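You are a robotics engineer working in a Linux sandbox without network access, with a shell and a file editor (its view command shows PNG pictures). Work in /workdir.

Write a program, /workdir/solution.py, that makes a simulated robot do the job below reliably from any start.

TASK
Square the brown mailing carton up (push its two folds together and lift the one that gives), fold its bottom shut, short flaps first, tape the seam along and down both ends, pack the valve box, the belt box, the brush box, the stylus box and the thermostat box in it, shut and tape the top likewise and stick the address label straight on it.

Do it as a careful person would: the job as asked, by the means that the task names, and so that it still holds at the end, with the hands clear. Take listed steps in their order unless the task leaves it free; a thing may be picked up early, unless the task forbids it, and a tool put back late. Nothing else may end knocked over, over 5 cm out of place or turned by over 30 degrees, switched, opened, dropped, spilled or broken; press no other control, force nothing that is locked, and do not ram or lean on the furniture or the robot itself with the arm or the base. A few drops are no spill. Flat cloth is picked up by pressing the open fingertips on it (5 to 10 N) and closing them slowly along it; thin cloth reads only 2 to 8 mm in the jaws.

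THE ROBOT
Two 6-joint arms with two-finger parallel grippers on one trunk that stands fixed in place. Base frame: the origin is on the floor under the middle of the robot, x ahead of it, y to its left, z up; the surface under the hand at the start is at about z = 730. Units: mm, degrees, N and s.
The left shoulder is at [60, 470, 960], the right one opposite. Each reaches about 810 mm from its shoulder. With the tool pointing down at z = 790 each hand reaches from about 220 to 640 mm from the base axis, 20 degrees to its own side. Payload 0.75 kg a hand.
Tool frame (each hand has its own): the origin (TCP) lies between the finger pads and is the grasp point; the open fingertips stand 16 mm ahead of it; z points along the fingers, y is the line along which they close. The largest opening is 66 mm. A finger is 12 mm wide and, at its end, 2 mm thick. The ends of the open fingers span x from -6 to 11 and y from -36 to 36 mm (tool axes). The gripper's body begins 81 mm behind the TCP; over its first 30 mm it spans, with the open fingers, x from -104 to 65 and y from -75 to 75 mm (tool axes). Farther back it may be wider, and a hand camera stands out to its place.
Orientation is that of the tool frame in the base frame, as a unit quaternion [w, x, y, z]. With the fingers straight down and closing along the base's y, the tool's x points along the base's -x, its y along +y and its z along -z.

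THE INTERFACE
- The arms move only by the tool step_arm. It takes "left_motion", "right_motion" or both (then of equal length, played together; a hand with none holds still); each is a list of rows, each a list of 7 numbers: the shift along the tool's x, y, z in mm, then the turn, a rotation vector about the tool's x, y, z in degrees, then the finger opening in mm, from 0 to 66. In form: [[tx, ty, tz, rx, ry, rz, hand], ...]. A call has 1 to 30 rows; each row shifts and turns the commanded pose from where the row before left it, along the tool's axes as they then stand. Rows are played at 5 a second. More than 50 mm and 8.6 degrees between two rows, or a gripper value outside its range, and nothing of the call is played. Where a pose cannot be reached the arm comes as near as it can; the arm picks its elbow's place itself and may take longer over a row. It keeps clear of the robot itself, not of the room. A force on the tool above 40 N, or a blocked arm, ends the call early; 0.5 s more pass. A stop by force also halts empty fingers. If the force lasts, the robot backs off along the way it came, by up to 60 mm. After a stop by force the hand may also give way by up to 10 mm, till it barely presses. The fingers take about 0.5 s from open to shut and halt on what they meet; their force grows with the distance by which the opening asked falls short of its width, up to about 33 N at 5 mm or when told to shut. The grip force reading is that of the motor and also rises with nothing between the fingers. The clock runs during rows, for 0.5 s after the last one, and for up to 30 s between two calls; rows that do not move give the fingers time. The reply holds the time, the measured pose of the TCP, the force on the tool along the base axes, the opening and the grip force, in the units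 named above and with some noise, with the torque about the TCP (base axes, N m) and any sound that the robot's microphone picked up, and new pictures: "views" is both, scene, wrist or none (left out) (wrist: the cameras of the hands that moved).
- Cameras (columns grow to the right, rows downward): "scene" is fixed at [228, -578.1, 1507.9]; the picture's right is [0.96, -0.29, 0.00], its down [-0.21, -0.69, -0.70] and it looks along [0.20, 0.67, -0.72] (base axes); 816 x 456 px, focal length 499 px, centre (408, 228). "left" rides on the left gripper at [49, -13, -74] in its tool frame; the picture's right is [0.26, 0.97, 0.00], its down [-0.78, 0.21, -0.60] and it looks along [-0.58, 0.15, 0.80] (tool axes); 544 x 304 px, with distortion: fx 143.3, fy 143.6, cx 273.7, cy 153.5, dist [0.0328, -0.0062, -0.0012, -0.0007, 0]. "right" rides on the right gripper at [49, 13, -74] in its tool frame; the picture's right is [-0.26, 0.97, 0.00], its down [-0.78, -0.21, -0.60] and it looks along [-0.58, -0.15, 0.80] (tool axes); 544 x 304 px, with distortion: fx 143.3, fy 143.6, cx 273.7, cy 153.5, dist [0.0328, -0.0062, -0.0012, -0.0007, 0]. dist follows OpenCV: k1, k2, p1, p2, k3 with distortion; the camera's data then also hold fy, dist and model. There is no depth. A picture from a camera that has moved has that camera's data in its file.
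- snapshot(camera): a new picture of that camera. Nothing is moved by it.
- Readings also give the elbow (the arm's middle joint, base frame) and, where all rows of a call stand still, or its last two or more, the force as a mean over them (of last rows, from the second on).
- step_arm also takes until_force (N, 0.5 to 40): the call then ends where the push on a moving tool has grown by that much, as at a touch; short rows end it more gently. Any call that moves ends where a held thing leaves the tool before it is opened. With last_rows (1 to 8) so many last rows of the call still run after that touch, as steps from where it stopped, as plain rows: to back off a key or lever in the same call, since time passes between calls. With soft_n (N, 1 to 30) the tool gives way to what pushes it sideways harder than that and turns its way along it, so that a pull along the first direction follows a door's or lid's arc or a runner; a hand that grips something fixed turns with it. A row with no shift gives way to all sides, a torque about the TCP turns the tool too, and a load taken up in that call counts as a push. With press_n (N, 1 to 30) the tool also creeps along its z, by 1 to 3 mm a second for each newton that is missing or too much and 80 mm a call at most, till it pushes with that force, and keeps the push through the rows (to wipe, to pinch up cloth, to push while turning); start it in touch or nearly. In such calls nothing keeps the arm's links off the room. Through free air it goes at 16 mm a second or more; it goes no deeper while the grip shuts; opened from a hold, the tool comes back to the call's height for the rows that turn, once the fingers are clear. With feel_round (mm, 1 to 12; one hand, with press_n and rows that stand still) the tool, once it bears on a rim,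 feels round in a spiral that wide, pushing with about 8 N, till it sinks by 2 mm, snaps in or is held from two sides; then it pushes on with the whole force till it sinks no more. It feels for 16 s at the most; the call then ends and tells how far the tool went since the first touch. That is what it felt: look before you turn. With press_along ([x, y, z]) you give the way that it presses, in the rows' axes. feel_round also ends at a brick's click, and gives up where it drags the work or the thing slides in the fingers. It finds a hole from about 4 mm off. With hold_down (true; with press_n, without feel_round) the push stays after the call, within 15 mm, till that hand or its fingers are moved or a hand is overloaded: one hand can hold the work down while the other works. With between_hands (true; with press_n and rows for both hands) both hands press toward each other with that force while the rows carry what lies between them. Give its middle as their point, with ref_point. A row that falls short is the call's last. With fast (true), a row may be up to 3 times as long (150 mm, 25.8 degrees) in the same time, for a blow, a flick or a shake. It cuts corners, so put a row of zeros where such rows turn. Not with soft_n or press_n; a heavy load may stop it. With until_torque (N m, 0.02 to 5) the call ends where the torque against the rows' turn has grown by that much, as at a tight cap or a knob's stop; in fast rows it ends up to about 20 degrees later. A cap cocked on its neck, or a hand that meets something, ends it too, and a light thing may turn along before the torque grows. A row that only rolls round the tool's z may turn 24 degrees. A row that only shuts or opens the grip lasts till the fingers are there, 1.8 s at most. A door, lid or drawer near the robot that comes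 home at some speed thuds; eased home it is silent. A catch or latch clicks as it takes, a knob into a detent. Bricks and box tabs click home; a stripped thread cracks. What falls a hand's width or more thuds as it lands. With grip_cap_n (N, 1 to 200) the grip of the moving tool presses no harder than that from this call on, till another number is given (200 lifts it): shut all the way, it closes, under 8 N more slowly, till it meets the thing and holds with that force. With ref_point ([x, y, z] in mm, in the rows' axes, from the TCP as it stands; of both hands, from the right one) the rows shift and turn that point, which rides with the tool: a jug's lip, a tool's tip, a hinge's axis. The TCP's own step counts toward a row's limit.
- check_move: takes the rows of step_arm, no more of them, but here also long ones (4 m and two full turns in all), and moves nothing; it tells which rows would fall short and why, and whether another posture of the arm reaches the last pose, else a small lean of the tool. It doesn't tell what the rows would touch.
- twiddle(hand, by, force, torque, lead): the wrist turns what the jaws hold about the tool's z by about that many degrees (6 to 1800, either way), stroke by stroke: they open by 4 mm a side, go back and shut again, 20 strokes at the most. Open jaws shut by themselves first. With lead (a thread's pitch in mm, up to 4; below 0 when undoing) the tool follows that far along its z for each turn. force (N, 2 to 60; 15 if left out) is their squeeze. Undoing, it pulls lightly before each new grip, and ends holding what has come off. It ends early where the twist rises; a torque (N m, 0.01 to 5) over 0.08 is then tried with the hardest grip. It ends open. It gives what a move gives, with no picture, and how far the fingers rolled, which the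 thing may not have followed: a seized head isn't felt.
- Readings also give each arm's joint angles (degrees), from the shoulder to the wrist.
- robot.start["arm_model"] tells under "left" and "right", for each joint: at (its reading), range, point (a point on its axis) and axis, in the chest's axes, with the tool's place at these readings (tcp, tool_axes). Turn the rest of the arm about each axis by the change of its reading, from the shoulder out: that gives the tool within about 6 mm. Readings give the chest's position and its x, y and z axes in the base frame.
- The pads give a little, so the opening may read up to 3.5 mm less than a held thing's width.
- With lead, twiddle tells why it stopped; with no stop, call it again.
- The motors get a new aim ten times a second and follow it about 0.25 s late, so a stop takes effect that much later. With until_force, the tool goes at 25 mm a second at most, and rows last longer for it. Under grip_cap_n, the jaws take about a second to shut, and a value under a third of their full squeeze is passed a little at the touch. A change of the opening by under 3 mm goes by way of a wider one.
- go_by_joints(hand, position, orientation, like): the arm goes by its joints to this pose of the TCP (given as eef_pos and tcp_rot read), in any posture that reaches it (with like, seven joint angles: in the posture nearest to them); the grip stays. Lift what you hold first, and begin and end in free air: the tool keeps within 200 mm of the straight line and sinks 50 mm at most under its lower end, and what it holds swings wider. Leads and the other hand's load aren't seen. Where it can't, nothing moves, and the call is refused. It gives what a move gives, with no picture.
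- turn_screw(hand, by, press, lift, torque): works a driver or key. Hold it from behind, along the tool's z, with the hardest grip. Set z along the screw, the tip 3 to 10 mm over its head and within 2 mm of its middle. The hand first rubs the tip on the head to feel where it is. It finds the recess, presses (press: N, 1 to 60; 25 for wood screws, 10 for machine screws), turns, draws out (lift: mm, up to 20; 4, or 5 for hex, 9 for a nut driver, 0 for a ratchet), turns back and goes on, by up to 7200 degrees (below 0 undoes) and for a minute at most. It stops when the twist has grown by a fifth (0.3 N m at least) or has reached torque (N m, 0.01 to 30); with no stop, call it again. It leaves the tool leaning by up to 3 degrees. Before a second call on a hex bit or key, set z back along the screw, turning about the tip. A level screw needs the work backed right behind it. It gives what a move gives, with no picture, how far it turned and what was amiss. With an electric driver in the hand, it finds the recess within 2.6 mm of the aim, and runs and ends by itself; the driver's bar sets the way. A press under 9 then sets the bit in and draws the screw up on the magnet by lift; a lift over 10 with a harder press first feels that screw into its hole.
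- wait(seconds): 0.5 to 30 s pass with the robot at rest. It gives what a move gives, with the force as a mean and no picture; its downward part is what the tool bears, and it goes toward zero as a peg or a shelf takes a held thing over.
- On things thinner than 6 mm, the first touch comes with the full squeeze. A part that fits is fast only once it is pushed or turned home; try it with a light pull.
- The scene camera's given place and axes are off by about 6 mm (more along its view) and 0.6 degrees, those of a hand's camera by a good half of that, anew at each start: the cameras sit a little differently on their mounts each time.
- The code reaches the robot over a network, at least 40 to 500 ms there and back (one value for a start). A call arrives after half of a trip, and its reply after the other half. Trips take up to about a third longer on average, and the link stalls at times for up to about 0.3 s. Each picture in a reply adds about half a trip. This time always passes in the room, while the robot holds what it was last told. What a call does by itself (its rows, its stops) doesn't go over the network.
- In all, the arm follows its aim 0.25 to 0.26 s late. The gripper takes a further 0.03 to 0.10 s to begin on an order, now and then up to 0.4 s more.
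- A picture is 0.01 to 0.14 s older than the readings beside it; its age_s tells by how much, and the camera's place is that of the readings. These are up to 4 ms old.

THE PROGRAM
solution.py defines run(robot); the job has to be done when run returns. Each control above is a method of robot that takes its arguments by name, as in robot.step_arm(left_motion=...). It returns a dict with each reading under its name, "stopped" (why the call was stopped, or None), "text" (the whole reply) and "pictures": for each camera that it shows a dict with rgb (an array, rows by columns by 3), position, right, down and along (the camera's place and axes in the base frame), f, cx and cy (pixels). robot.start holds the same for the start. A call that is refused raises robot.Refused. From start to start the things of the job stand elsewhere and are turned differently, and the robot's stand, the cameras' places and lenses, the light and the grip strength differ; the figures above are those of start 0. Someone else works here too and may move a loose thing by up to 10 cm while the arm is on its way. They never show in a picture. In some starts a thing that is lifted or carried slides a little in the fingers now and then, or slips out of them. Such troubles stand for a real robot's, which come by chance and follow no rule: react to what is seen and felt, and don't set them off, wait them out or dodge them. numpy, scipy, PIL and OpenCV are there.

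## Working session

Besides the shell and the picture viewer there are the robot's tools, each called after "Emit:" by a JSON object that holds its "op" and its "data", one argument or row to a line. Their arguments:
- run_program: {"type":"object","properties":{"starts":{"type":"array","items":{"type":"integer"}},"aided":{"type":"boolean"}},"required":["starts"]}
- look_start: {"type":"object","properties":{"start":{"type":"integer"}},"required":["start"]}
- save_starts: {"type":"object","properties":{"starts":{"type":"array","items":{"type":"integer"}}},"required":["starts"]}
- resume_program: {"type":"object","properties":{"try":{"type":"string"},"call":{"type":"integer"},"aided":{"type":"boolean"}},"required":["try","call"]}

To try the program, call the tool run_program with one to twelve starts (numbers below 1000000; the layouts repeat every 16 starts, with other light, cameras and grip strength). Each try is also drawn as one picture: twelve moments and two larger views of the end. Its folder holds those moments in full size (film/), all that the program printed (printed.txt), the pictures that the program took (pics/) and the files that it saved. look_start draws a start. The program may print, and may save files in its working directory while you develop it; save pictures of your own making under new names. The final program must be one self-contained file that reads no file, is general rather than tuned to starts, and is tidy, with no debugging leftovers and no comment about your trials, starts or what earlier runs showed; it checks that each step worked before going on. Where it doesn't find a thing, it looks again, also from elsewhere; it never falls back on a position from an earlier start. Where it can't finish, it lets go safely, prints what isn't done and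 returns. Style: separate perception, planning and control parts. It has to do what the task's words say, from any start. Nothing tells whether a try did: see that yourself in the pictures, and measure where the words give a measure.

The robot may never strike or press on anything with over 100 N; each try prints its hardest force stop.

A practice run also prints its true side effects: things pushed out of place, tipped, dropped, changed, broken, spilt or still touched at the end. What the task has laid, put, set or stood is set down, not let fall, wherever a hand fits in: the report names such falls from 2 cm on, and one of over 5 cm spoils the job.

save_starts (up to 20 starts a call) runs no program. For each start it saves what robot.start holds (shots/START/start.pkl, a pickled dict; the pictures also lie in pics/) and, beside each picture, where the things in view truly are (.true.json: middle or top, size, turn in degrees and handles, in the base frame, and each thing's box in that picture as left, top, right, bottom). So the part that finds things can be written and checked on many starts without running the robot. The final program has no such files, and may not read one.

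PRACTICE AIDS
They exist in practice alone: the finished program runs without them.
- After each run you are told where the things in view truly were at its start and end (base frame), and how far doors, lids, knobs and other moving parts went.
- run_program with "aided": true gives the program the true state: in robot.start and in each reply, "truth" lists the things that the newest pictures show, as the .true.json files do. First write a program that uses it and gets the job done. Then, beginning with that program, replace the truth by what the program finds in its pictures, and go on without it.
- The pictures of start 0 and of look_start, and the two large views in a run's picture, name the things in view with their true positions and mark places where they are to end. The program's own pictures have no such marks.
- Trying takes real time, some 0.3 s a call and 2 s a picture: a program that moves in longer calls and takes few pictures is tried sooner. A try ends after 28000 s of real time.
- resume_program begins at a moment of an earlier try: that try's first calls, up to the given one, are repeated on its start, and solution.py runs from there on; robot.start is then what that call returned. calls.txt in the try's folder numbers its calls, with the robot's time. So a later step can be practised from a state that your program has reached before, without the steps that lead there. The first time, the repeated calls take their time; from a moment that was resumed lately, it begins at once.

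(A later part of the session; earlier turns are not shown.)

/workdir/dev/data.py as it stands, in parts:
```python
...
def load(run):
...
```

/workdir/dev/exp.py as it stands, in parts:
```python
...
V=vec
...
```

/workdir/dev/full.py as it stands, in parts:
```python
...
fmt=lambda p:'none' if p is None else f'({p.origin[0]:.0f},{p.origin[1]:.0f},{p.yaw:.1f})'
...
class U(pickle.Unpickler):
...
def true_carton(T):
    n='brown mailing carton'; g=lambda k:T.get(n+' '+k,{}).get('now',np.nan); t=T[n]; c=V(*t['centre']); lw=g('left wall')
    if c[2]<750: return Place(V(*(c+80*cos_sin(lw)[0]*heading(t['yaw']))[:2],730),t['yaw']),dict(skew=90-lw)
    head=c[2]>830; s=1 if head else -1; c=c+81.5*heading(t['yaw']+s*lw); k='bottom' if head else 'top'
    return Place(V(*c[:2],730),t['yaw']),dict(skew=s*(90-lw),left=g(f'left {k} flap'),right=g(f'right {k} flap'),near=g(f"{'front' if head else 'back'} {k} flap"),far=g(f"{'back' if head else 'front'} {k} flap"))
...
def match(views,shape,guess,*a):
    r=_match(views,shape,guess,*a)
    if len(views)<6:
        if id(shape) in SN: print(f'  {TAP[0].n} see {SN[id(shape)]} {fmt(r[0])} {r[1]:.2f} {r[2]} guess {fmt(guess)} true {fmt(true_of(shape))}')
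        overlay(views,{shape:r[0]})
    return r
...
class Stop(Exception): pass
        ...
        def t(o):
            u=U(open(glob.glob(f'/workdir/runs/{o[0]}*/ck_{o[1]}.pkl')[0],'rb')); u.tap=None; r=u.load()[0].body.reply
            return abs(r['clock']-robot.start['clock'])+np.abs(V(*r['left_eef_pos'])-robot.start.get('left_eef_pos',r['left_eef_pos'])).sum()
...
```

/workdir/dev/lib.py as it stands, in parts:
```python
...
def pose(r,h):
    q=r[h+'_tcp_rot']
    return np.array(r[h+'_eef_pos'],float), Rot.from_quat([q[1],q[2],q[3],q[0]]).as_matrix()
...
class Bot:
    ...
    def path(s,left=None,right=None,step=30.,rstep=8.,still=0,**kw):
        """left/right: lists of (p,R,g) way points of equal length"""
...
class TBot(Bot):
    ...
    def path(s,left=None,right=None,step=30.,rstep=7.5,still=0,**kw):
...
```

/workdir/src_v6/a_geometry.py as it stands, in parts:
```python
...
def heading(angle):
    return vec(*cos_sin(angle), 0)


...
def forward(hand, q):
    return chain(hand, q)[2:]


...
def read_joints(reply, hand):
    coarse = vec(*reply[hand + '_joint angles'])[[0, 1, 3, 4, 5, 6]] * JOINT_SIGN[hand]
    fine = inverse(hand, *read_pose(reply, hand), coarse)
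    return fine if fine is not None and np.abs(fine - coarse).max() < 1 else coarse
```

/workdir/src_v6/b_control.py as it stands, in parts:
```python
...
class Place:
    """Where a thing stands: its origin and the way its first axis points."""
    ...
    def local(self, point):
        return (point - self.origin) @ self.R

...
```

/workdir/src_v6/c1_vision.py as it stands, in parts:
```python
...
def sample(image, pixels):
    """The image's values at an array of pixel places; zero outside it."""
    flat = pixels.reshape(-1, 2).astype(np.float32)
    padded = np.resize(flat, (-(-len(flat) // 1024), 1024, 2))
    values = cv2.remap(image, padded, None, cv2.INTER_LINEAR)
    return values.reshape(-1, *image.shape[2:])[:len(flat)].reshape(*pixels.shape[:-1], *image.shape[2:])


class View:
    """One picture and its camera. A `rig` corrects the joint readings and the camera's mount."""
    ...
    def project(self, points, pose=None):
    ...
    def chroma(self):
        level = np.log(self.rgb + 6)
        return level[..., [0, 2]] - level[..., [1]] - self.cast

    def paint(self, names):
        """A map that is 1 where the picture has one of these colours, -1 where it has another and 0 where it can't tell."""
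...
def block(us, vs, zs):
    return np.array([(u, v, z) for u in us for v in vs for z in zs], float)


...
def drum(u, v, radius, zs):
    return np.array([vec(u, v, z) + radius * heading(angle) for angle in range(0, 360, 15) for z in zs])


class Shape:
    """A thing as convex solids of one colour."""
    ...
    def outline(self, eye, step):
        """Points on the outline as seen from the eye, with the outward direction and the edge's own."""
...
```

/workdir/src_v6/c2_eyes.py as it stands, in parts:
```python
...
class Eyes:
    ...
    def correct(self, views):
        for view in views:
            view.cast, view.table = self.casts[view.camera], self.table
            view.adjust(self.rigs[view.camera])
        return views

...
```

View /workdir/viz/m.png

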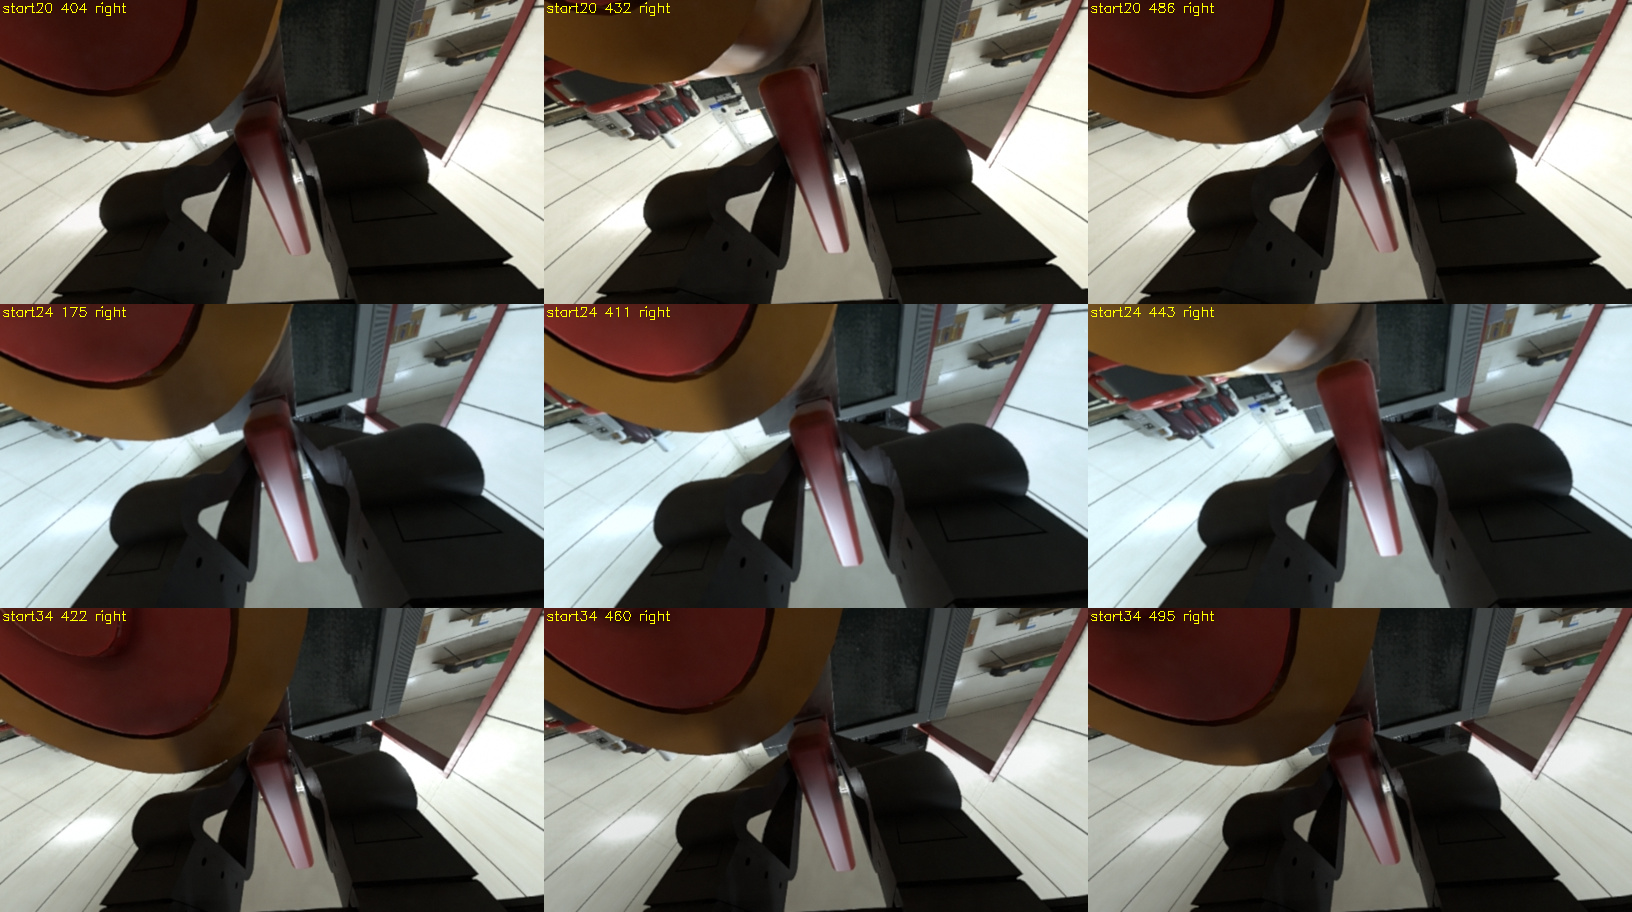

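```bash
cd /workdir/dev; cat > gd.py <<'E'
"""gd.py RUN: the gun in the hand (slide, depth, pivot, pry) along each pass"""
import sys; sys.path.insert(0,'/workdir/dev')
from full import *
import re
def load_job(d):
    u=U(open(d+'/ck_6.pkl','rb')); u.tap=None; return u.load()[0]
def inhand(r,t,off):
    p,R=forward('right',read_joints(r,'right')+off); G=R@GUN_TO_TOOL.T
    c=(V(*t['centre'])-p)@G; h=(V(*t['handles'][0])-p)@G; d=h-c
    return c,np.degrees(np.arcsin(d[2]/np.linalg.norm(d))),np.degrees(np.arctan2(-d[1],-d[0]))-10.6
if __name__=='__main__':
  for d in sorted(sum((glob.glob(f'/workdir/runs/{a}*') for a in sys.argv[1:]),[])):
    L=pickle.load(open(d+'/log.pkl','rb')); off=load_job(d).body.arms['right'].offset; o=[]; T={}
    marks={int(m[1]):m[2] for l in open(d+'/dev.txt') if (m:=re.match(r'\s*(\d+) -- \((.*?)\) ',l))}
    for r in L:
        now={t['name']:t for t in r.get('truth',[])}; T.update(now)
        if 'right_grip_width' in r: last=r
        held=15<last['right_grip_width']<34
        if held and 'red tape gun' in now and (r['n'] in marks or r.get('call')=='snapshot'):
            c,piv,pry=inhand(last,now['red tape gun'],off)
            p,f=true_carton(T)
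            o.append(f"{'*' if r['call']=='snapshot' else ''}{c[0]-42:.0f},{c[2]-9:.0f},{piv:.0f}/{pry:.0f}")
            if len(o)==2: first=p
        if o and not held: print(d[-7:],r['n'],fmt(first),fmt(p),'\n  ',*o); o=[]
E
python3 gd.py 074; grep -h "carton (" ../runs/074_start24/dev.txt | sed -n '1,100p' | awk '$1>370 && $1<500' | cut -c1-130;  grep -h "see GUN" ../runs/074_start*/dev.txt
```

```text
start20 203 (392,-35,-54.0) (391,-35,-54.0) 
   *4,-2,1/-0 2,1,1/9 1,1,1/12 -1,1,1/17 -3,1,1/21 13,-2,4/1 13,-1,4/0 11,2,-0/3 10,2,-1/1 11,1,-1/1 10,2,-1/0 11,2,-1/1 15,2,-1/0 16,3,-1/0 20,6,-4/-12 21,7,-5/-16 22,6,-4/-19 *21,-9,7/-2
start20 440 (387,-41,-59.0) (387,-41,-59.0) 
   *4,-3,1/-0 2,-0,3/9 1,-2,4/13 -1,-2,4/17 -2,-2,4/21 12,-2,3/1 13,-2,4/1 12,2,-0/-0 12,2,-1/1 12,2,-1/0 13,3,-1/0 13,2,-1/0 17,3,-1/-0 17,3,-1/-0 18,3,-1/0 19,10,-7/-11 21,9,-7/-15 22,9,-7/-18 23,9,-7/-21 *22,-8,5/-2
start20 519 (388,-42,-59.0) (388,-42,-59.0) 
   *4,-2,0/-0 2,-1,2/9 1,-1,3/14 -1,-1,3/17 -3,-1,3/22 13,-2,3/1 14,-2,4/0 13,2,-1/-0 13,3,-1/0 12,3,-1/0 13,3,-1/0 13,3,-2/0 17,3,-2/0 18,11,-9/-10 21,11,-9/-13 22,10,-9/-16 *21,-8,5/-2
start24 211 (364,-48,-57.0) (364,-48,-57.0) 
   *4,-7,2/0 5,-9,3/11 3,-9,4/15 3,-10,5/19 2,-9,4/22 16,-10,4/1 16,-10,5/0 14,-3,-2/-0 14,-2,-2/-0 15,-2,-2/0 14,-2,-2/1 15,-2,-2/0 13,-1,-2/-0 15,3,-5/-12 16,3,-5/-15 17,1,-3/-18 18,1,-3/-21 18,2,-4/-22 *23,-10,5/-1
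start24 451 (361,-46,-62.0) (361,-46,-62.0) 
   *3,-12,6/0 3,-14,6/11 3,-15,6/14 2,-15,7/17 1,-15,7/21 14,-14,6/0 14,-13,6/0 13,-10,3/0 13,-9,2/0 13,-6,-0/-0 12,-5,-1/-0 13,-5,-0/0 11,-4,-0/0 11,-5,-0/-0 11,-4,-1/-0 11,-5,-1/-0 11,-4,-1/-0 15,-3,-1/-13 16,-3,-1/-17 17,-3,-1/-20 18,-4,-1/-21 18,-4,-1/-22 *22,-12,5/-1
start24 535 (362,-47,-62.0) (362,-48,-62.0) 
   *2,-11,3/0 2,-13,4/11 1,-13,4/14 1,-13,4/16 1,-13,4/21 0,-14,5/23 15,-12,5/0 14,-12,5/1 12,-6,-1/0 12,-6,-1/0 12,-6,-1/0 13,-5,-1/-0 13,-5,-1/0 12,-4,-1/-0 12,-4,-1/-0 12,-4,-1/-0 16,-3,-2/-12 17,-2,-2/-16 17,-2,-2/-19 17,-2,-2/-22 *22,-12,5/-1
start24 562 (362,-47,-62.0) (368,61,-80.0) 
   *-189,-41,58/-47
start34 206 (395,-34,-54.0) (395,-34,-54.0) 
   *12,-13,5/-3 8,-10,6/10 6,-10,6/13 4,-10,5/17 2,-9,5/21 19,-11,6/0 19,-11,7/0 19,-11,6/1 18,-6,3/0 17,-6,2/-0 17,-4,0/-0 16,-3,-1/0 16,-3,-1/0 19,-2,-1/-0 19,-2,-1/0 19,-2,-1/-1 24,-2,-1/-12 24,-3,-1/-15 26,-4,0/-19 26,-4,0/-22 *29,-15,7/-3
start34 468 (391,-36,-59.0) (391,-36,-59.0) 
   *2,-11,2/-1 -3,-8,4/8 -4,-8,4/13 -5,-9,5/17 7,-10,5/0 7,-9,5/0 6,-6,1/-0 6,-5,-0/-0 5,-5,0/-0 5,-5,-0/-0 5,-5,-0/-0 8,-5,-0/-0 9,-5,-0/-7 10,-5,-0/-8 9,-6,0/-7 9,-6,0/-7 10,-5,0/-7 *10,-5,0/-7 *9,-13,4/-2
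start34 531 (392,-37,-59.0) (392,-37,-59.0) 
   *10,-7,0/-0 5,-4,2/9 4,-5,3/12 3,-5,2/16 2,-4,2/20 16,-7,5/0 16,-7,5/-0 15,-3,-0/0 14,-2,-1/0 14,-2,-1/1 14,-2,-1/0 14,-1,-1/0 18,-2,-0/0 17,-2,-1/0 17,-2,-0/0 22,-0,-1/-11 22,1,-2/-16 23,2,-2/-20 24,2,-2/-20 *26,-9,3/-1
start34 558 (392,-37,-59.0) (352,67,-90.0) 
   *-204,-14,69/-89
  384 carton (357,-53,-62.1) -3 55 51 0.96 266 guess (358,-51,-59.7) true (362,-47,-62.0) -2 89 89 52 52
  391 carton (359,-53,-61.8) -2 90 90 0.74 111 guess (357,-53,-62.1) true (362,-47,-62.0) -2 90 90 90 90
  457 carton (356,-51,-61.9) -3 86 56 0.89 134 guess (359,-53,-61.9) true (361,-46,-62.0) -2 90 90 90 90
  461 carton (357,-51,-62.6) -3 90 75 0.88 164 guess (359,-53,-61.9) true (361,-46,-62.0) -2 90 90 90 90
  465 carton (355,-50,-61.8) -2 90 56 0.87 111 guess (359,-53,-61.9) true (361,-46,-62.0) -2 90 90 90 90
  481 carton (359,-53,-62.1) -2 90 90 0.78 119 guess (355,-50,-61.8) true (362,-47,-62.0) -2 90 90 90 90
  154 see GUN (424,-437,-5.4) 0.71 63 guess (434,-437,-5.7) true (434,-443,-5.0)
  159 see GUN (432,-433,-4.4) 0.75 65 guess (424,-437,-5.4) true (434,-443,-5.0)
  389 see GUN (433,-433,-4.9) 0.73 66 guess (424,-437,-5.4) true (445,-440,-4.0)
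  394 see GUN (442,-429,-3.9) 0.74 67 guess (433,-433,-4.9) true (445,-440,-4.0)
  472 see GUN (445,-430,-4.8) 0.70 62 guess (433,-433,-4.9) true (456,-436,-4.0)
  476 see GUN (453,-426,-3.5) 0.68 62 guess (445,-430,-4.8) true (456,-436,-4.0)
  161 see GUN (459,-441,16.3) 0.64 69 guess (464,-439,16.4) true (471,-435,17.0)
  165 see GUN (460,-441,16.3) 0.87 68 guess (459,-441,16.3) true (471,-435,17.0)
  394 see GUN (473,-436,15.2) 0.78 83 guess (459,-441,16.3) true (481,-431,16.0)
  399 see GUN (470,-437,15.0) 0.83 68 guess (473,-436,15.2) true (481,-431,16.0)
  484 see GUN (484,-434,12.8) 0.68 70 guess (473,-436,15.2) true (496,-428,14.0)
  487 see GUN (486,-434,12.7) 0.77 65 guess (484,-434,12.8) true (496,-428,14.0)
  153 see GUN (359,-432,4.1) 0.70 69 guess (365,-429,3.9) true (374,-430,4.0)
  158 see GUN (363,-429,3.7) 0.76 69 guess (359,-432,4.1) true (374,-430,4.0)
  409 see GUN (369,-439,-0.5) 0.71 73 guess (359,-432,4.1) true (385,-437,0.0)
  412 see GUN (380,-439,-1.8) 0.62 59 guess (369,-439,-0.5) true (385,-437,0.0)
  482 see GUN (374,-440,-4.6) 0.81 84 guess (369,-439,-0.5) true (390,-439,-4.0)
  485 see GUN (379,-440,-5.5) 0.78 76 guess (374,-440,-4.6) true (390,-439,-4.0)
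  206 see GUN (427,-474,7.0) 0.73 75 guess (429,-475,6.5) true (433,-476,7.0)
  209 see GUN (425,-474,7.2) 0.91 71 guess (427,-474,7.0) true (433,-476,7.0)
```

```bash
cd /workdir/dev; cat > ce.py <<'E'
import sys,glob,re,numpy as np
for d in sorted(sum((glob.glob(f'/workdir/runs/{a}*') for a in sys.argv[1:]),[])):
    C=[];o=[]
    for l in open(d+'/dev.txt'):
        m=re.match(r'\s*(\d+) carton \((.*?),(.*?),(.*?)\).*guess \((.*?),(.*?),(.*?)\) true \((.*?),(.*?),(.*?)\) (\S+)',l)
        if m: C=list(map(float,m.groups()))
        if 'see GUN' in l and C:
            t=np.radians(C[9]); u=np.array([np.cos(t),np.sin(t)]); v=np.array([-u[1],u[0]]); s=''
            for k in (4,1):
                e=np.array(C[k:k+2])-C[7:9]; s+=f'{e@u:.0f},{e@v:.0f},{C[k+2]-C[9]:.1f}>'
            o.append(s[:-1]+f'/{C[10]:.0f}'); C=[]
    print(d[-11:],*o)
E
python3 ce.py 071 072 074
```

```text
071_start18 -6,-6,-0.3>-5,-5,-1.0/2 -3,-6,-2.4>-3,-5,-1.3/2 -5,-5,-1.8>-5,-5,-1.3/2 -6,-4,-0.3>-5,-5,-0.9/2
071_start24 3,-8,-1.6>2,-3,0.2/2 1,-7,-1.4>4,-5,-2.3/2 -0,-7,-0.7>2,-5,-1.4/2 -1,-6,-0.7>3,-5,3.6/2
071_start25 6,-1,-2.8>6,-0,-1.6/2 4,-1,-2.0>6,-3,-1.6/-2
071_start28 -2,-4,-0.9>-1,-2,0.2/2 -2,-7,-1.2>-3,-3,-0.9/-2 -3,-4,-0.6>1,-3,-0.3/-2
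071_start29 -5,-3,-0.3>-4,-2,0.5/2 -3,-4,0.2>-2,-3,1.5/-2
071_start30 6,-1,-1.0>6,1,-0.6/2 4,-1,-1.3>4,-1,-1.5/-2
071_start31 3,-6,-3.0>2,-3,-3.4/2 -1,-2,-2.1>1,-2,-2.9/2 0,-1,-2.6>2,-2,-3.7/2 -1,-1,-2.3>0,-1,-3.4/2
071_start33
072_start18 -5,-6,-1.0>-4,-6,-2.0/2 -4,-5,-2.3>-4,-6,-2.0/2 -5,-4,-2.1>-4,-6,-1.4/2 -4,-4,-1.9>-5,-5,-1.0/2
072_start20 -3,1,0.9>-2,0,1.0/2 -8,1,-0.9>-2,0,0.5/2 -8,-0,-0.8>-3,-1,0.4/2 -2,1,0.6>-2,1,1.2/2 -2,-1,0.4>-3,-1,0.4/-2 -5,-4,0.4>-3,-1,0.5/-2
072_start23 2,-5,-2.8>2,1,-6.4/2 3,-3,-0.2>4,1,-7.3/2 3,-3,-1.6>4,-0,-4.3/2 2,-2,-1.6>3,3,-7.2/2
072_start24 2,-6,-0.1>3,-4,-0.7/2 -2,-7,-0.9>3,-4,-1.9/2 -1,-7,-0.5>3,-4,-2.1/2 -0,-6,-0.6>4,-4,-2.4/2
072_start31 3,-3,-1.3>0,-1,-2.5/2 -1,-2,-2.0>0,-1,-2.5/2 4,-3,-0.8>2,-1,-0.8/-2 1,-2,-0.7>2,-0,-0.8/-2 1,-2,-0.8>2,-0,-0.8/-2 0,-4,-0.7>2,-0,-0.2/-2
072_start33 -1,3,-0.4>-2,8,-2.5/2 -2,6,-0.4>-1,5,0.7/-2
072_start34 -6,-7,-0.4>-6,-6,-1.6/2 -3,-5,-0.1>-4,-6,-1.2/2 -4,-6,-1.1>-4,-6,-1.5/2 -5,-4,-2.1>-5,-4,-1.0/2 -4,-5,-0.2>-4,-6,-0.6/-2 -4,-6,-0.2>-4,-6,-0.3/-2 -3,-6,-1.1>-4,-6,-0.8/-2
072_start35 -2,-4,-0.6>-3,-1,-1.3/2 -1,-4,-0.6>-2,-1,-0.3/-2
074_start20 -4,0,-0.7>-6,1,-2.2/2 -7,-2,-0.5>-6,-1,-1.5/-2 -7,-2,-0.6>-5,-1,-1.6/-2
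074_start24 1,-7,-0.4>3,-3,-7.3/2 3,-7,-0.1>4,-5,0.2/-2 -1,-8,0.2>4,-5,-0.1/-2
074_start34 -5,-7,-1.4>-4,-4,-1.1/2 -4,-6,-0.1>-4,-6,0.1/-2 -5,-6,-0.1>-2,-6,-0.1/-2
074_start35 1,-6,-0.7>-1,-0,-1.3/2
```

```bash
cd /workdir/dev; cat > hv.py <<'E'
import sys; sys.path.insert(0,'/workdir/dev')
from gd import *
H=pickle.load(open('held.pkl','rb')); J={}
def cases():
    for d,n,pic,last,t in H:
        if not t: continue
        if d not in J: J[d]=load_job('/workdir/runs/'+d)
        j=J[d]; q=read_joints(last,'right')
        if np.abs(q-GUN_READY).max()>8: continue
        v=j.eyes.correct([View('right',pic,last)])[0]; v.raw=pic['rgb']
        off=j.body.arms['right'].offset; p,R=forward('right',q+off)
        yield d,n,v,p,R,inhand(last,t,off)
def posed(p,R,slide,depth,pivot,pry=0):
    G=R@GUN_TO_TOOL.T; pl=Place(p,0); pl.R=G@ry(pivot)@rz(pry); pl.origin=p+G@V(slide,0,depth)-pl.R@V(-42,-17.5,20); return pl
if __name__=='__main__':
    ims=[]
    for k,(d,n,v,p,R,(c,piv,pry)) in enumerate(cases()):
        if k%20: continue
        pl=posed(p,R,c[0]-42,c[2]-9+42*np.sin(np.radians(piv)),piv,pry); im=v.raw[...,::-1].copy()
        for sh in GUN,Shape('red',[drum(38,11,38,(4,55))],4):
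            for px in v.project(pl.origin+sh.outline(pl.local(v.pose[0]),3)[:,0]@pl.R.T): cv2.circle(im,tuple(px.astype(int)),1,(0,255,0),-1)
        a,b=np.moveaxis(v.chroma(),2,0)
        ims.append(np.hstack([im[:,:400],(np.dstack([v.paint('red'),v.paint('orange'),v.paint('red')*0-1])*127+127).astype(np.uint8)[:,:400]])); print(d,n,c,piv,pry)
    ims=ims[:6]; cv2.imwrite('/workdir/viz/m.png',np.vstack([np.hstack(ims[i:i+2]) for i in range(0,len(ims)-1,2)])); print(k)
E
python3 hv.py
```

```text
071_start18 152 [50.2 18.6 -3.3] 2.779784583621986 -0.5959313703934832
071_start28 434 [58.5 16.2 -2. ] 5.3788077579140765 -1.680524626688488
072_start20 191 [62.8 27.7 19.2] -13.016097055955091 -1.454211306740829Traceback (most recent call last):
  File "/workdir/dev/hv.py", line 17, in <module>
    for k,(d,n,v,p,R,(c,piv,pry)) in enumerate(cases()):
                                     ~~~~~~~~~^^^^^^^^^
  File "/workdir/dev/hv.py", line 7, in cases
    if d not in J: J[d]=load_job('/workdir/runs/'+d)
                        ~~~~~~~~^^^^^^^^^^^^^^^^^^^^
  File "/workdir/dev/gd.py", line 6, in load_job
    u=U(open(d+'/ck_6.pkl','rb')); u.tap=None; return u.load()[0]
        ~~~~^^^^^^^^^^^^^^^^^^^^
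FileNotFoundError: [Errno 2] No such file or directory: '/workdir/runs/073_start24/ck_6.pkl'
```

View /workdir/viz/m.png

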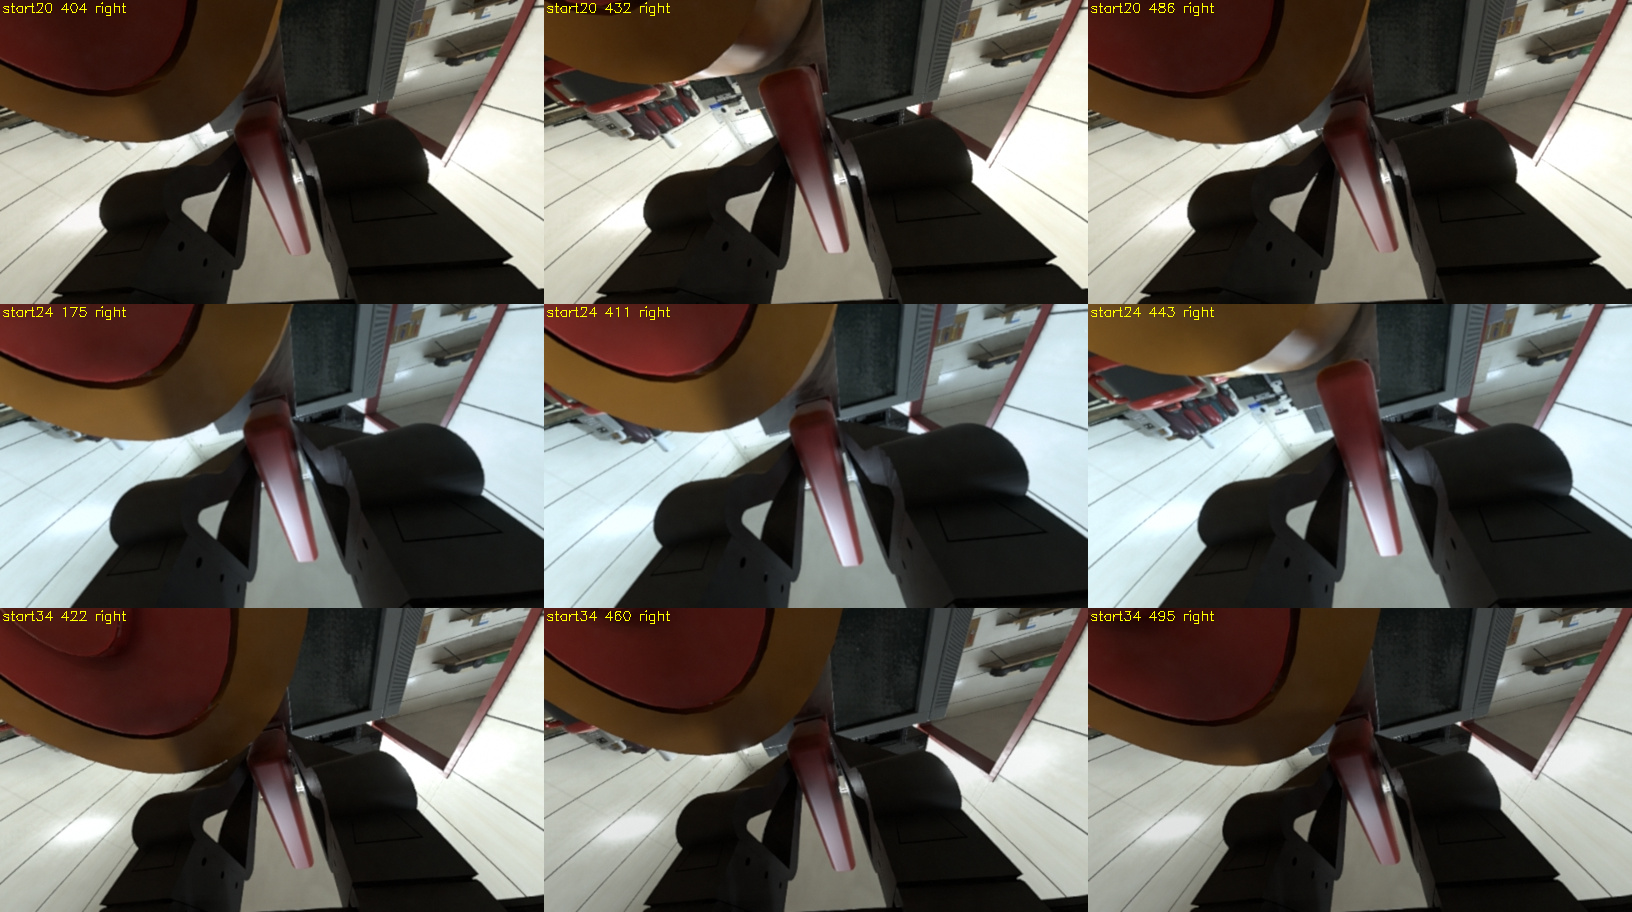

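```bash
cd /workdir/dev; sed -i "s/if not t: continue/if not t or d[:3]=='073': continue/; s/if k%20: continue/if k%22: continue/" hv.py; python3 hv.py
```

```text
071_start18 152 [50.2 18.6 -3.3] 2.779784583621986 -0.5959313703934832
071_start28 509 [54.3 17.1 -3. ] 3.920526001829526 -1.676504334300816
072_start20 344 [60.3 28.  21. ] -10.278156430142532 -0.4525843222207957
55
```

View /workdir/viz/m.png

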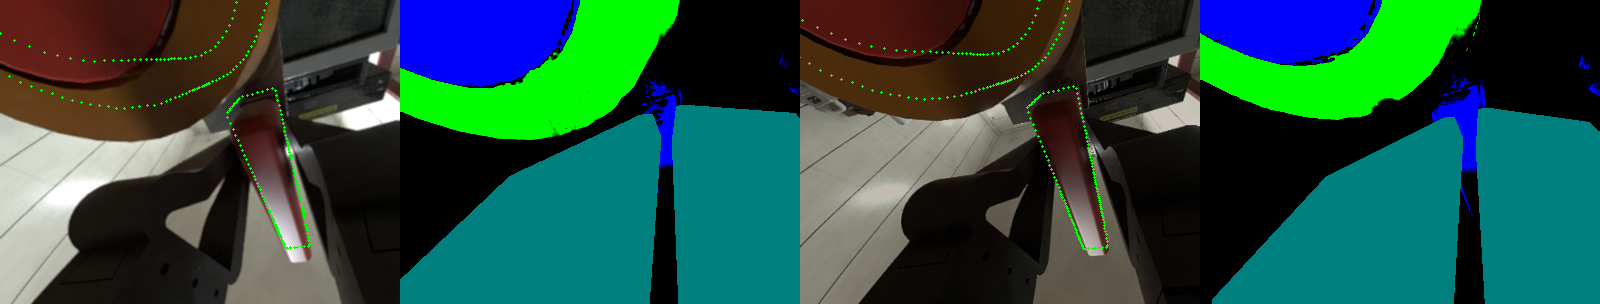

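```bash
cd /workdir/dev; cat > hv2.py <<'E'
from hv import *
C=list(cases()); print(len(C))
def ringfit(v,p,R,rin,rout,cv=11):
    G=R@GUN_TO_TOOL.T; sh=block(np.arange(-15,45),[0],np.arange(-22,22))[:,None]; score=0
    for radius,paint,sign,zs in (rin-2,'red',1,[54]),(rin+2,'orange',1,[54]),(rout-2,'orange',1,[54]),(rout+2,'orange',-1,[54]):
        pts=np.array([V(38,cv,54)+radius*heading(a) for a in range(90,271,5)])-V(-42,-17.5,20)
        score=score+sign*sample(v.paint(paint),v.project(p+(pts+sh)@G.T)).sum(1)
    k=score.argmax(); return sh[k,0,0],sh[k,0,2],score[k]
if __name__=='__main__':
  pre=[c for c in C if c[5][0][0]<53][::3]
  for rin in 34,36,38,40,42:
    print(rin,*['%d/%d:%.0f'%(ro,cv,np.mean([ringfit(c[2],c[3],c[4],rin,ro,cv)[2] for c in pre])) for ro in (50,52,55) for cv in (8,11,14,17)])
E
time python3 hv2.py
```

```text
56
34 50/8:65 50/11:60 50/14:53 50/17:49 52/8:63 52/11:65 52/14:59 52/17:55 55/8:43 55/11:51 55/14:53 55/17:54
36 50/8:57 50/11:50 50/14:43 50/17:38 52/8:63 52/11:60 52/14:54 52/17:48 55/8:56 55/11:63 55/14:63 55/17:57
38 50/8:40 50/11:38 50/14:36 50/17:35 52/8:57 52/11:48 52/14:42 52/17:37 55/8:62 55/11:63 55/14:58 55/17:51
40 50/8:37 50/11:36 50/14:34 50/17:33 52/8:39 52/11:38 52/14:37 52/17:34 55/8:58 55/11:54 55/14:47 55/17:39
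42 50/8:35 50/11:34 50/14:32 50/17:32 52/8:37 52/11:36 52/14:35 52/17:33 55/8:44 55/11:38 55/14:38 55/17:35
real	0m37.456s
user	0m31.087s
sys	0m8.472s
```

```bash
cd /workdir/dev; cat > hv3.py <<'E'
from hv2 import *
rows=[]
for d,n,v,p,R,(c,piv,pry) in C:
    s,z,sc=ringfit(v,p,R,34.5,52); rows.append((s,z,sc,c[0]-42,c[2]-9-38*np.sin(np.radians(piv)),c[2]-9-141*np.sin(np.radians(piv)),piv,c[1]))
    print(d[2:3],d[-2:],n,*['%.0f'%x for x in rows[-1]],end=' | ')
A=np.array(rows); A=A[(A[:,2]>15)&(A[:,7]<22)]
for i,j in (0,3),(1,4),(1,5):
    k=np.polyfit(A[:,i],A[:,j],1); print('\n',i,j,k.round(2).tolist(),'sd',A[:,j].std().round(1),'->',(A[:,j]-np.polyval(k,A[:,i])).std().round(1),end='')
E
python3 hv3.py
```

```text
56
1 18 152 1 -5 79 8 -14 -19 3 19 | 1 18 178 10 -6 61 16 -15 -22 4 19 | 1 18 225 -4 -21 95 6 -26 -21 -2 19 | 1 18 252 6 -19 76 17 -22 -12 -6 18 | 1 18 299 3 -4 73 9 -12 -15 1 20 | 1 24 162 3 -7 89 5 -12 -17 2 9 | 1 24 195 6 -2 67 11 -1 6 -4 7 | 1 24 227 3 -7 88 5 -12 -18 3 8 | 1 24 261 4 -1 64 8 -1 6 -4 7 | 1 24 295 4 -8 89 6 -14 -19 3 9 | 1 24 320 13 -11 63 14 -16 -23 4 7 | 1 24 370 2 -8 91 5 -13 -18 3 8 | 1 24 404 7 -5 60 10 -5 -1 -2 6 | 1 25 205 2 -9 94 7 -16 -21 3 11 | 1 25 231 9 -10 76 13 -15 -19 2 11 | 1 25 459 4 -4 78 8 -10 -12 1 13 | 1 25 485 13 -11 68 16 -19 -29 6 11 | 1 28 180 4 -8 81 11 -9 -11 1 18 | 1 28 207 14 -12 66 18 -15 -23 5 17 | 1 28 409 3 -5 81 10 -7 -7 0 18 | 1 28 434 13 -11 68 17 -15 -24 5 16 | 1 28 483 -1 -8 90 6 -11 -14 2 18 | 1 28 509 9 -12 76 12 -15 -22 4 17 | 1 29 169 -2 -13 74 3 -13 -16 1 20 | 1 29 195 4 -14 64 8 -13 -14 1 19 | 1 29 439 0 -11 61 4 -8 -11 1 20 | 1 29 467 7 -12 72 10 -12 -19 4 19 | 1 30 183 2 -5 86 6 -6 -7 1 10 | 1 30 210 10 -10 75 12 -9 -14 3 9 | 1 30 438 6 -8 82 9 -10 -15 2 11 | 1 30 465 14 -11 69 15 -10 -14 2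 8 | 1 31 225 2 -6 96 5 -9 -15 3 18 | 1 31 250 12 -10 75 12 -13 -24 6 17 | 1 31 297 0 -7 96 4 -7 -11 2 18 | 1 31 322 9 -10 81 12 -10 -17 4 16 | 1 31 370 1 -8 84 4 -9 -12 2 16 | 1 31 395 10 -12 78 12 -12 -19 4 16 | 1 31 443 -2 -7 97 1 -9 -15 3 18 | 1 31 468 11 -11 75 12 -13 -24 6 17 | 2 20 164 1 6 21 9 23 53 -17 29 | 2 20 191 10 7 42 21 19 42 -13 28 | 2 20 241 -1 4 21 8 22 51 -16 28 | 2 20 268 10 6 42 20 19 42 -13 28 | 2 20 320 1 7 21 9 27 58 -18 28 | 2 20 344 9 10 42 18 19 37 -10 28 | 2 20 395 1 3 21 8 23 52 -17 29 | 2 20 421 6 11 32 18 21 47 -14 28 | 2 20 636 1 2 21 7 22 52 -17 29 | 2 20 662 6 10 34 19 22 50 -16 28 | 2 20 716 0 7 21 7 25 56 -17 28 | 2 31 271 -3 9 19 9 20 49 -16 18 | 2 31 503 -3 2 23 8 20 48 -16 16 | 2 33 166 1 3 19 5 28 57 -16 23 | 2 33 192 -1 -19 23 10 29 59 -17 23 | 2 33 415 -8 9 18 3 29 60 -17 22 | 2 33 441 4 6 28 12 27 54 -15 22 | 
 0 3 [0.71, 5.85] sd 4.2 -> 2.3
 1 4 [1.58, 3.14] sd 9.9 -> 5.0
 1 5 [2.66, 10.35] sd 18.4 -> 11.4
```

```bash
cd /workdir/dev; sed -i "s/d\[:3\]=='073'/d[:3]!='074'/; s/max()>8/max()>18/" hv.py; python3 hv3.py | tr '|' '\n'
```

```text
19
4 20 169 -1 -3 70 4 -3 -3 1 28 
 4 20 195 19 -10 48 21 -13 -25 7 28 
 4 20 404 0 -5 77 4 -4 -6 1 27 
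 4 20 432 19 -9 46 22 -12 -21 5 27 
 4 20 486 0 -3 72 4 -2 -3 0 27 
 4 20 511 18 -12 56 21 -11 -21 5 27 
 4 24 175 3 -4 78 4 -8 -12 2 9 
 4 24 203 20 -16 28 23 -13 -22 5 8 
 4 24 411 4 -9 81 3 -16 -27 6 10 
 4 24 443 23 -11 35 22 -15 -25 5 8 
 4 24 497 1 -7 84 2 -13 -18 3 9 
 4 24 527 23 -12 35 22 -16 -24 5 8 
 4 34 168 7 -7 75 12 -16 -25 5 17 
 4 34 198 25 -10 52 29 -19 -31 7 17 
 4 34 422 -4 -2 94 2 -12 -16 2 20 
 4 34 460 4 -7 98 9 -16 -23 4 19 
 4 34 495 3 2 71 10 -7 -7 0 21 
 4 34 523 21 -2 58 26 -11 -17 3 20 
 4 35 219 0 -3 55 7 -5 -4 -0 21 
 
 0 3 [0.9, 4.19] sd 9.5 -> 2.6
 1 4 [0.58, -8.9] sd 4.0 -> 2.9
 1 5 [1.18, -11.47] sd 7.6 -> 5.2
```

```bash
cd /workdir/dev; cat sub.py; cat calls.py | head -20; python3 - <<'E'
import sys; sys.path.insert(0,'/workdir/dev')
from full import *
import collections
for s in 20,24,34,35:
    L=pickle.load(open(f'/workdir/runs/074_start{s}/log.pkl','rb'))
    c=collections.Counter(repr(r.get('heard')) for r in L); print(c, [(r['n'],r['heard']) for r in L if r.get('heard') and 'rip' not in r['heard'] and 'snap' not in r['heard']])
E
sed -n '/STEP 1 /,/STEP 2 /p' ../runs/074_start35/dev.txt | cut -c1-170; python3 calls.py 074_start35 76 78
```

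```text
def sub(p,*pairs):
    p='/workdir/src/'+p if '/' not in p else p; s=open(p).read()
    for a,b in pairs:
        assert s.count(a)==1,(p,a,s.count(a)); s=s.replace(a,b)
    open(p,'w').write(s)
"""calls.py RUNGLOB from to [thing]: per-call truth"""
import sys; sys.path.insert(0,'/workdir/dev')
from full import *
L=pickle.load(open(glob.glob(f'/workdir/runs/{sys.argv[1]}/log.pkl')[0],'rb')); T={}
a,b=map(int,sys.argv[2:4]); extra=sys.argv[4:]
for r in L:
    now={t['name']:t for t in r.get('truth',[])}; T.update(now)
    if a<=r['n']<=b and r.get('call') not in('snapshot','wait'):
        kw=r.get('kw',{}); o=[r['n'],''.join(k[0] for k in kw if k.endswith('motion'))+str(max([len(v) for k,v in kw.items() if k.endswith('motion')]+[0]))]
        try:
            p,f=true_carton({**T}); o+=[fmt(p)+('' if 'brown mailing carton' in now else '?'),'z%.0f'%T['brown mailing carton']['centre'][2],*[f'{v:.0f}' for v in f.values()]]
        except Exception as e: pass
        for h in SIDE:
            if h+'_motion' in kw: o+=[h[0],V(*r[h+'_eef_pos']).round().astype(int),V(*r[h+'_force']).round().astype(int),r[h+'_grip_width']]
        for e in extra:
            o+=[(t['centre'],t['yaw']) for n,t in now.items() if e in n]
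        print(*o,r.get('heard',''),r.get('stopped') or '')
Counter({'None': 504, "'rip'": 17, "'rip, rip'": 6, "'snap'": 3, "'snap, rip'": 3, "'rip, snap, rip'": 1}) []
Counter({'None': 569, "'rip'": 20, "'rip, rip'": 5, "'snap'": 3, "'rip, snap, rip'": 1}) []
Counter({'None': 557, "'rip'": 26, "'rip, rip'": 6, "'snap'": 3, "'snap, rip'": 1}) []
Counter({'None': 232, "'rip'": 7, "'rip, rip'": 2, "'snap'": 1}) []
STEP 1 square the carton up call 35 t=76
  39 see FLAT (402,-89,-66.8) 0.99 215 guess (402,-89,-66.8) true (406,-89,-67.0)
  44 see FLAT (404,-91,-66.8) 0.96 95 guess (402,-89,-66.8) true (406,-89,-67.0)
  45 -- press l dp [0. 1. 3.] F [-3.  3. 11.] 0.0 r dp [0. 1. 6.] F [-10.  -8.  18.] 0.3
  47 -- slid l dp [0. 1. 2.] F [-6.  9.  9.] 0.0 r dp [2. 1. 2.] F [4. 5. 6.] 0.3
  53 see FLAT (360,-106,-91.9) 0.98 233 guess (356,-104,-93.5) true (364,-105,-92.0)
  58 see FLAT (361,-106,-92.2) 1.00 71 guess (360,-106,-91.9) true (364,-105,-92.0)
  59 -- press l dp [0. 1. 3.] F [-5.  9. 16.] 0.0 r dp [-0. -1.  5.] F [-9. -9. 26.] 0.3
  61 -- slid l dp [-0. -1.  2.] F [-3.  3.  9.] 0.0 r dp [ 5. -3.  2.] F [ 4. -2.  6.] 0.3
  67 see FLAT (359,-105,-92.1) 0.96 225 guess (356,-104,-93.5) true (362,-104,-92.0)
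  73 see FLAT (358,-107,-90.6) 0.97 139 guess (359,-106,-92.1) true (362,-104,-92.0)
  74 -- felt 1.1 l dp [-2.  4.  3.] F [-10.  13.  15.] 59.2 r dp [ 1. -2.  0.] F [-6. -4. 12.] 59.2
  76 -- touch l dp [-2.  4.  3.] F [-10.  12.  16.] 58.8 r dp [ 2. -1. -1.] F [-4. -2.  4.] 60.4
  77 -- lift l dp [2. 4. 3.] F [-2. 14.  8.] 60.2 r dp [0. 9. 1.] F [  2. -12.  -6.] 60.4
Trouble with "square the carton up": stopped in row 22 (right hand): the force on the tool passed its limit at 43 N (the readings are from after the stop); the commanded 
   at ['square:132', 'square_up:174', 'move:202', 'play:182'] call 78
   fB=0 lB=0 rB=0 fT=0 lT=0 bW=178 lW=2 rW=2
STEP 1 square the carton up call 91 t=158
  95 carton NOT FOUND true (382,-67,-91.0) 88
  95 see FLAT (379,-68,-90.7) 0.96 254 guess (359,-106,-92.1) true (383,-67,-91.0)
  99 see FLAT (381,-69,-90.5) 0.88 88 guess (379,-68,-90.6) true (383,-67,-91.0)
  100 -- press l dp [1. 1. 3.] F [-2.  2. 11.] 0.0 r dp [-0.  0.  6.] F [-5. -4. 18.] 0.0
  102 -- slid l dp [-1. -0.  2.] F [-2.  7.  8.] 0.0 r dp [ 1. -1.  2.] F [5. 4. 4.] 0.0
  108 see FLAT (357,-106,-92.3) 0.98 233 guess (356,-104,-93.5) true (359,-105,-92.0)
  114 see FLAT (355,-107,-90.9) 0.98 143 guess (357,-106,-92.3) true (359,-105,-92.0)
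  115 -- felt 1.2 l dp [-1.  4.  3.] F [-12.  14.  17.] 58.7 r dp [-2.  0.  0.] F [-2. -2.  7.] 60.2
  117 -- touch l dp [-1.  4.  3.] F [-10.  15.  18.] 58.7 r dp [ 1. -1.  1.] F [-3. -2.  3.] 60.0
  118 -- lift l dp [3. 3. 2.] F [-5. 17. 12.] 60.0 r dp [1. 8. 4.] F [  4. -16.  -5.] 60.0
  121 -- up l dp [5. 7. 4.] F [-3. 11. 22.] 60.7 r dp [ 2. -6. -1.] F [-4. -8.  5.] 59.8
  123 -- over l dp [ 2.  0. -1.] F [ 0. -0. -4.] 60.0 r dp [ 1. -1.  2.] F [-2. -5.  6.] 60.3
  125 -- bent l dp [ 3. -0.  1.] F [ 1. -0. -3.] 60.0 r dp [ 2. -0.  8.] F [-3. -7.  9.] 60.0
  131 carton (366,6,-91.1) -3 0.86 175 guess (361,4,-92.3) true (370,4,-91.0) -2
STEP 2 stand it on its top flaps call 131 t=234
76 r4 (362,-101,-92.0) z732 88 r [ 352 -301  745] [-4 -2  4] 60.4  
77 lr8 (364,-92,-92.0) z737 88 l [366  99 745] [-2 14  8] 60.2 r [ 350 -290  761] [  2 -12  -6] 60.4  
78 lr30 (379,-75,-89.0) z773 -88 0 nan 0 0 l [368 116 742] [-2  3  5] 59.9 r [ 378 -257  879] [2 0 2] 60.4  stopped in row 22 (right hand): the force on the tool passed its limit at 43 N (the readings are from after the stop); the commanded pose is now the measured one
```

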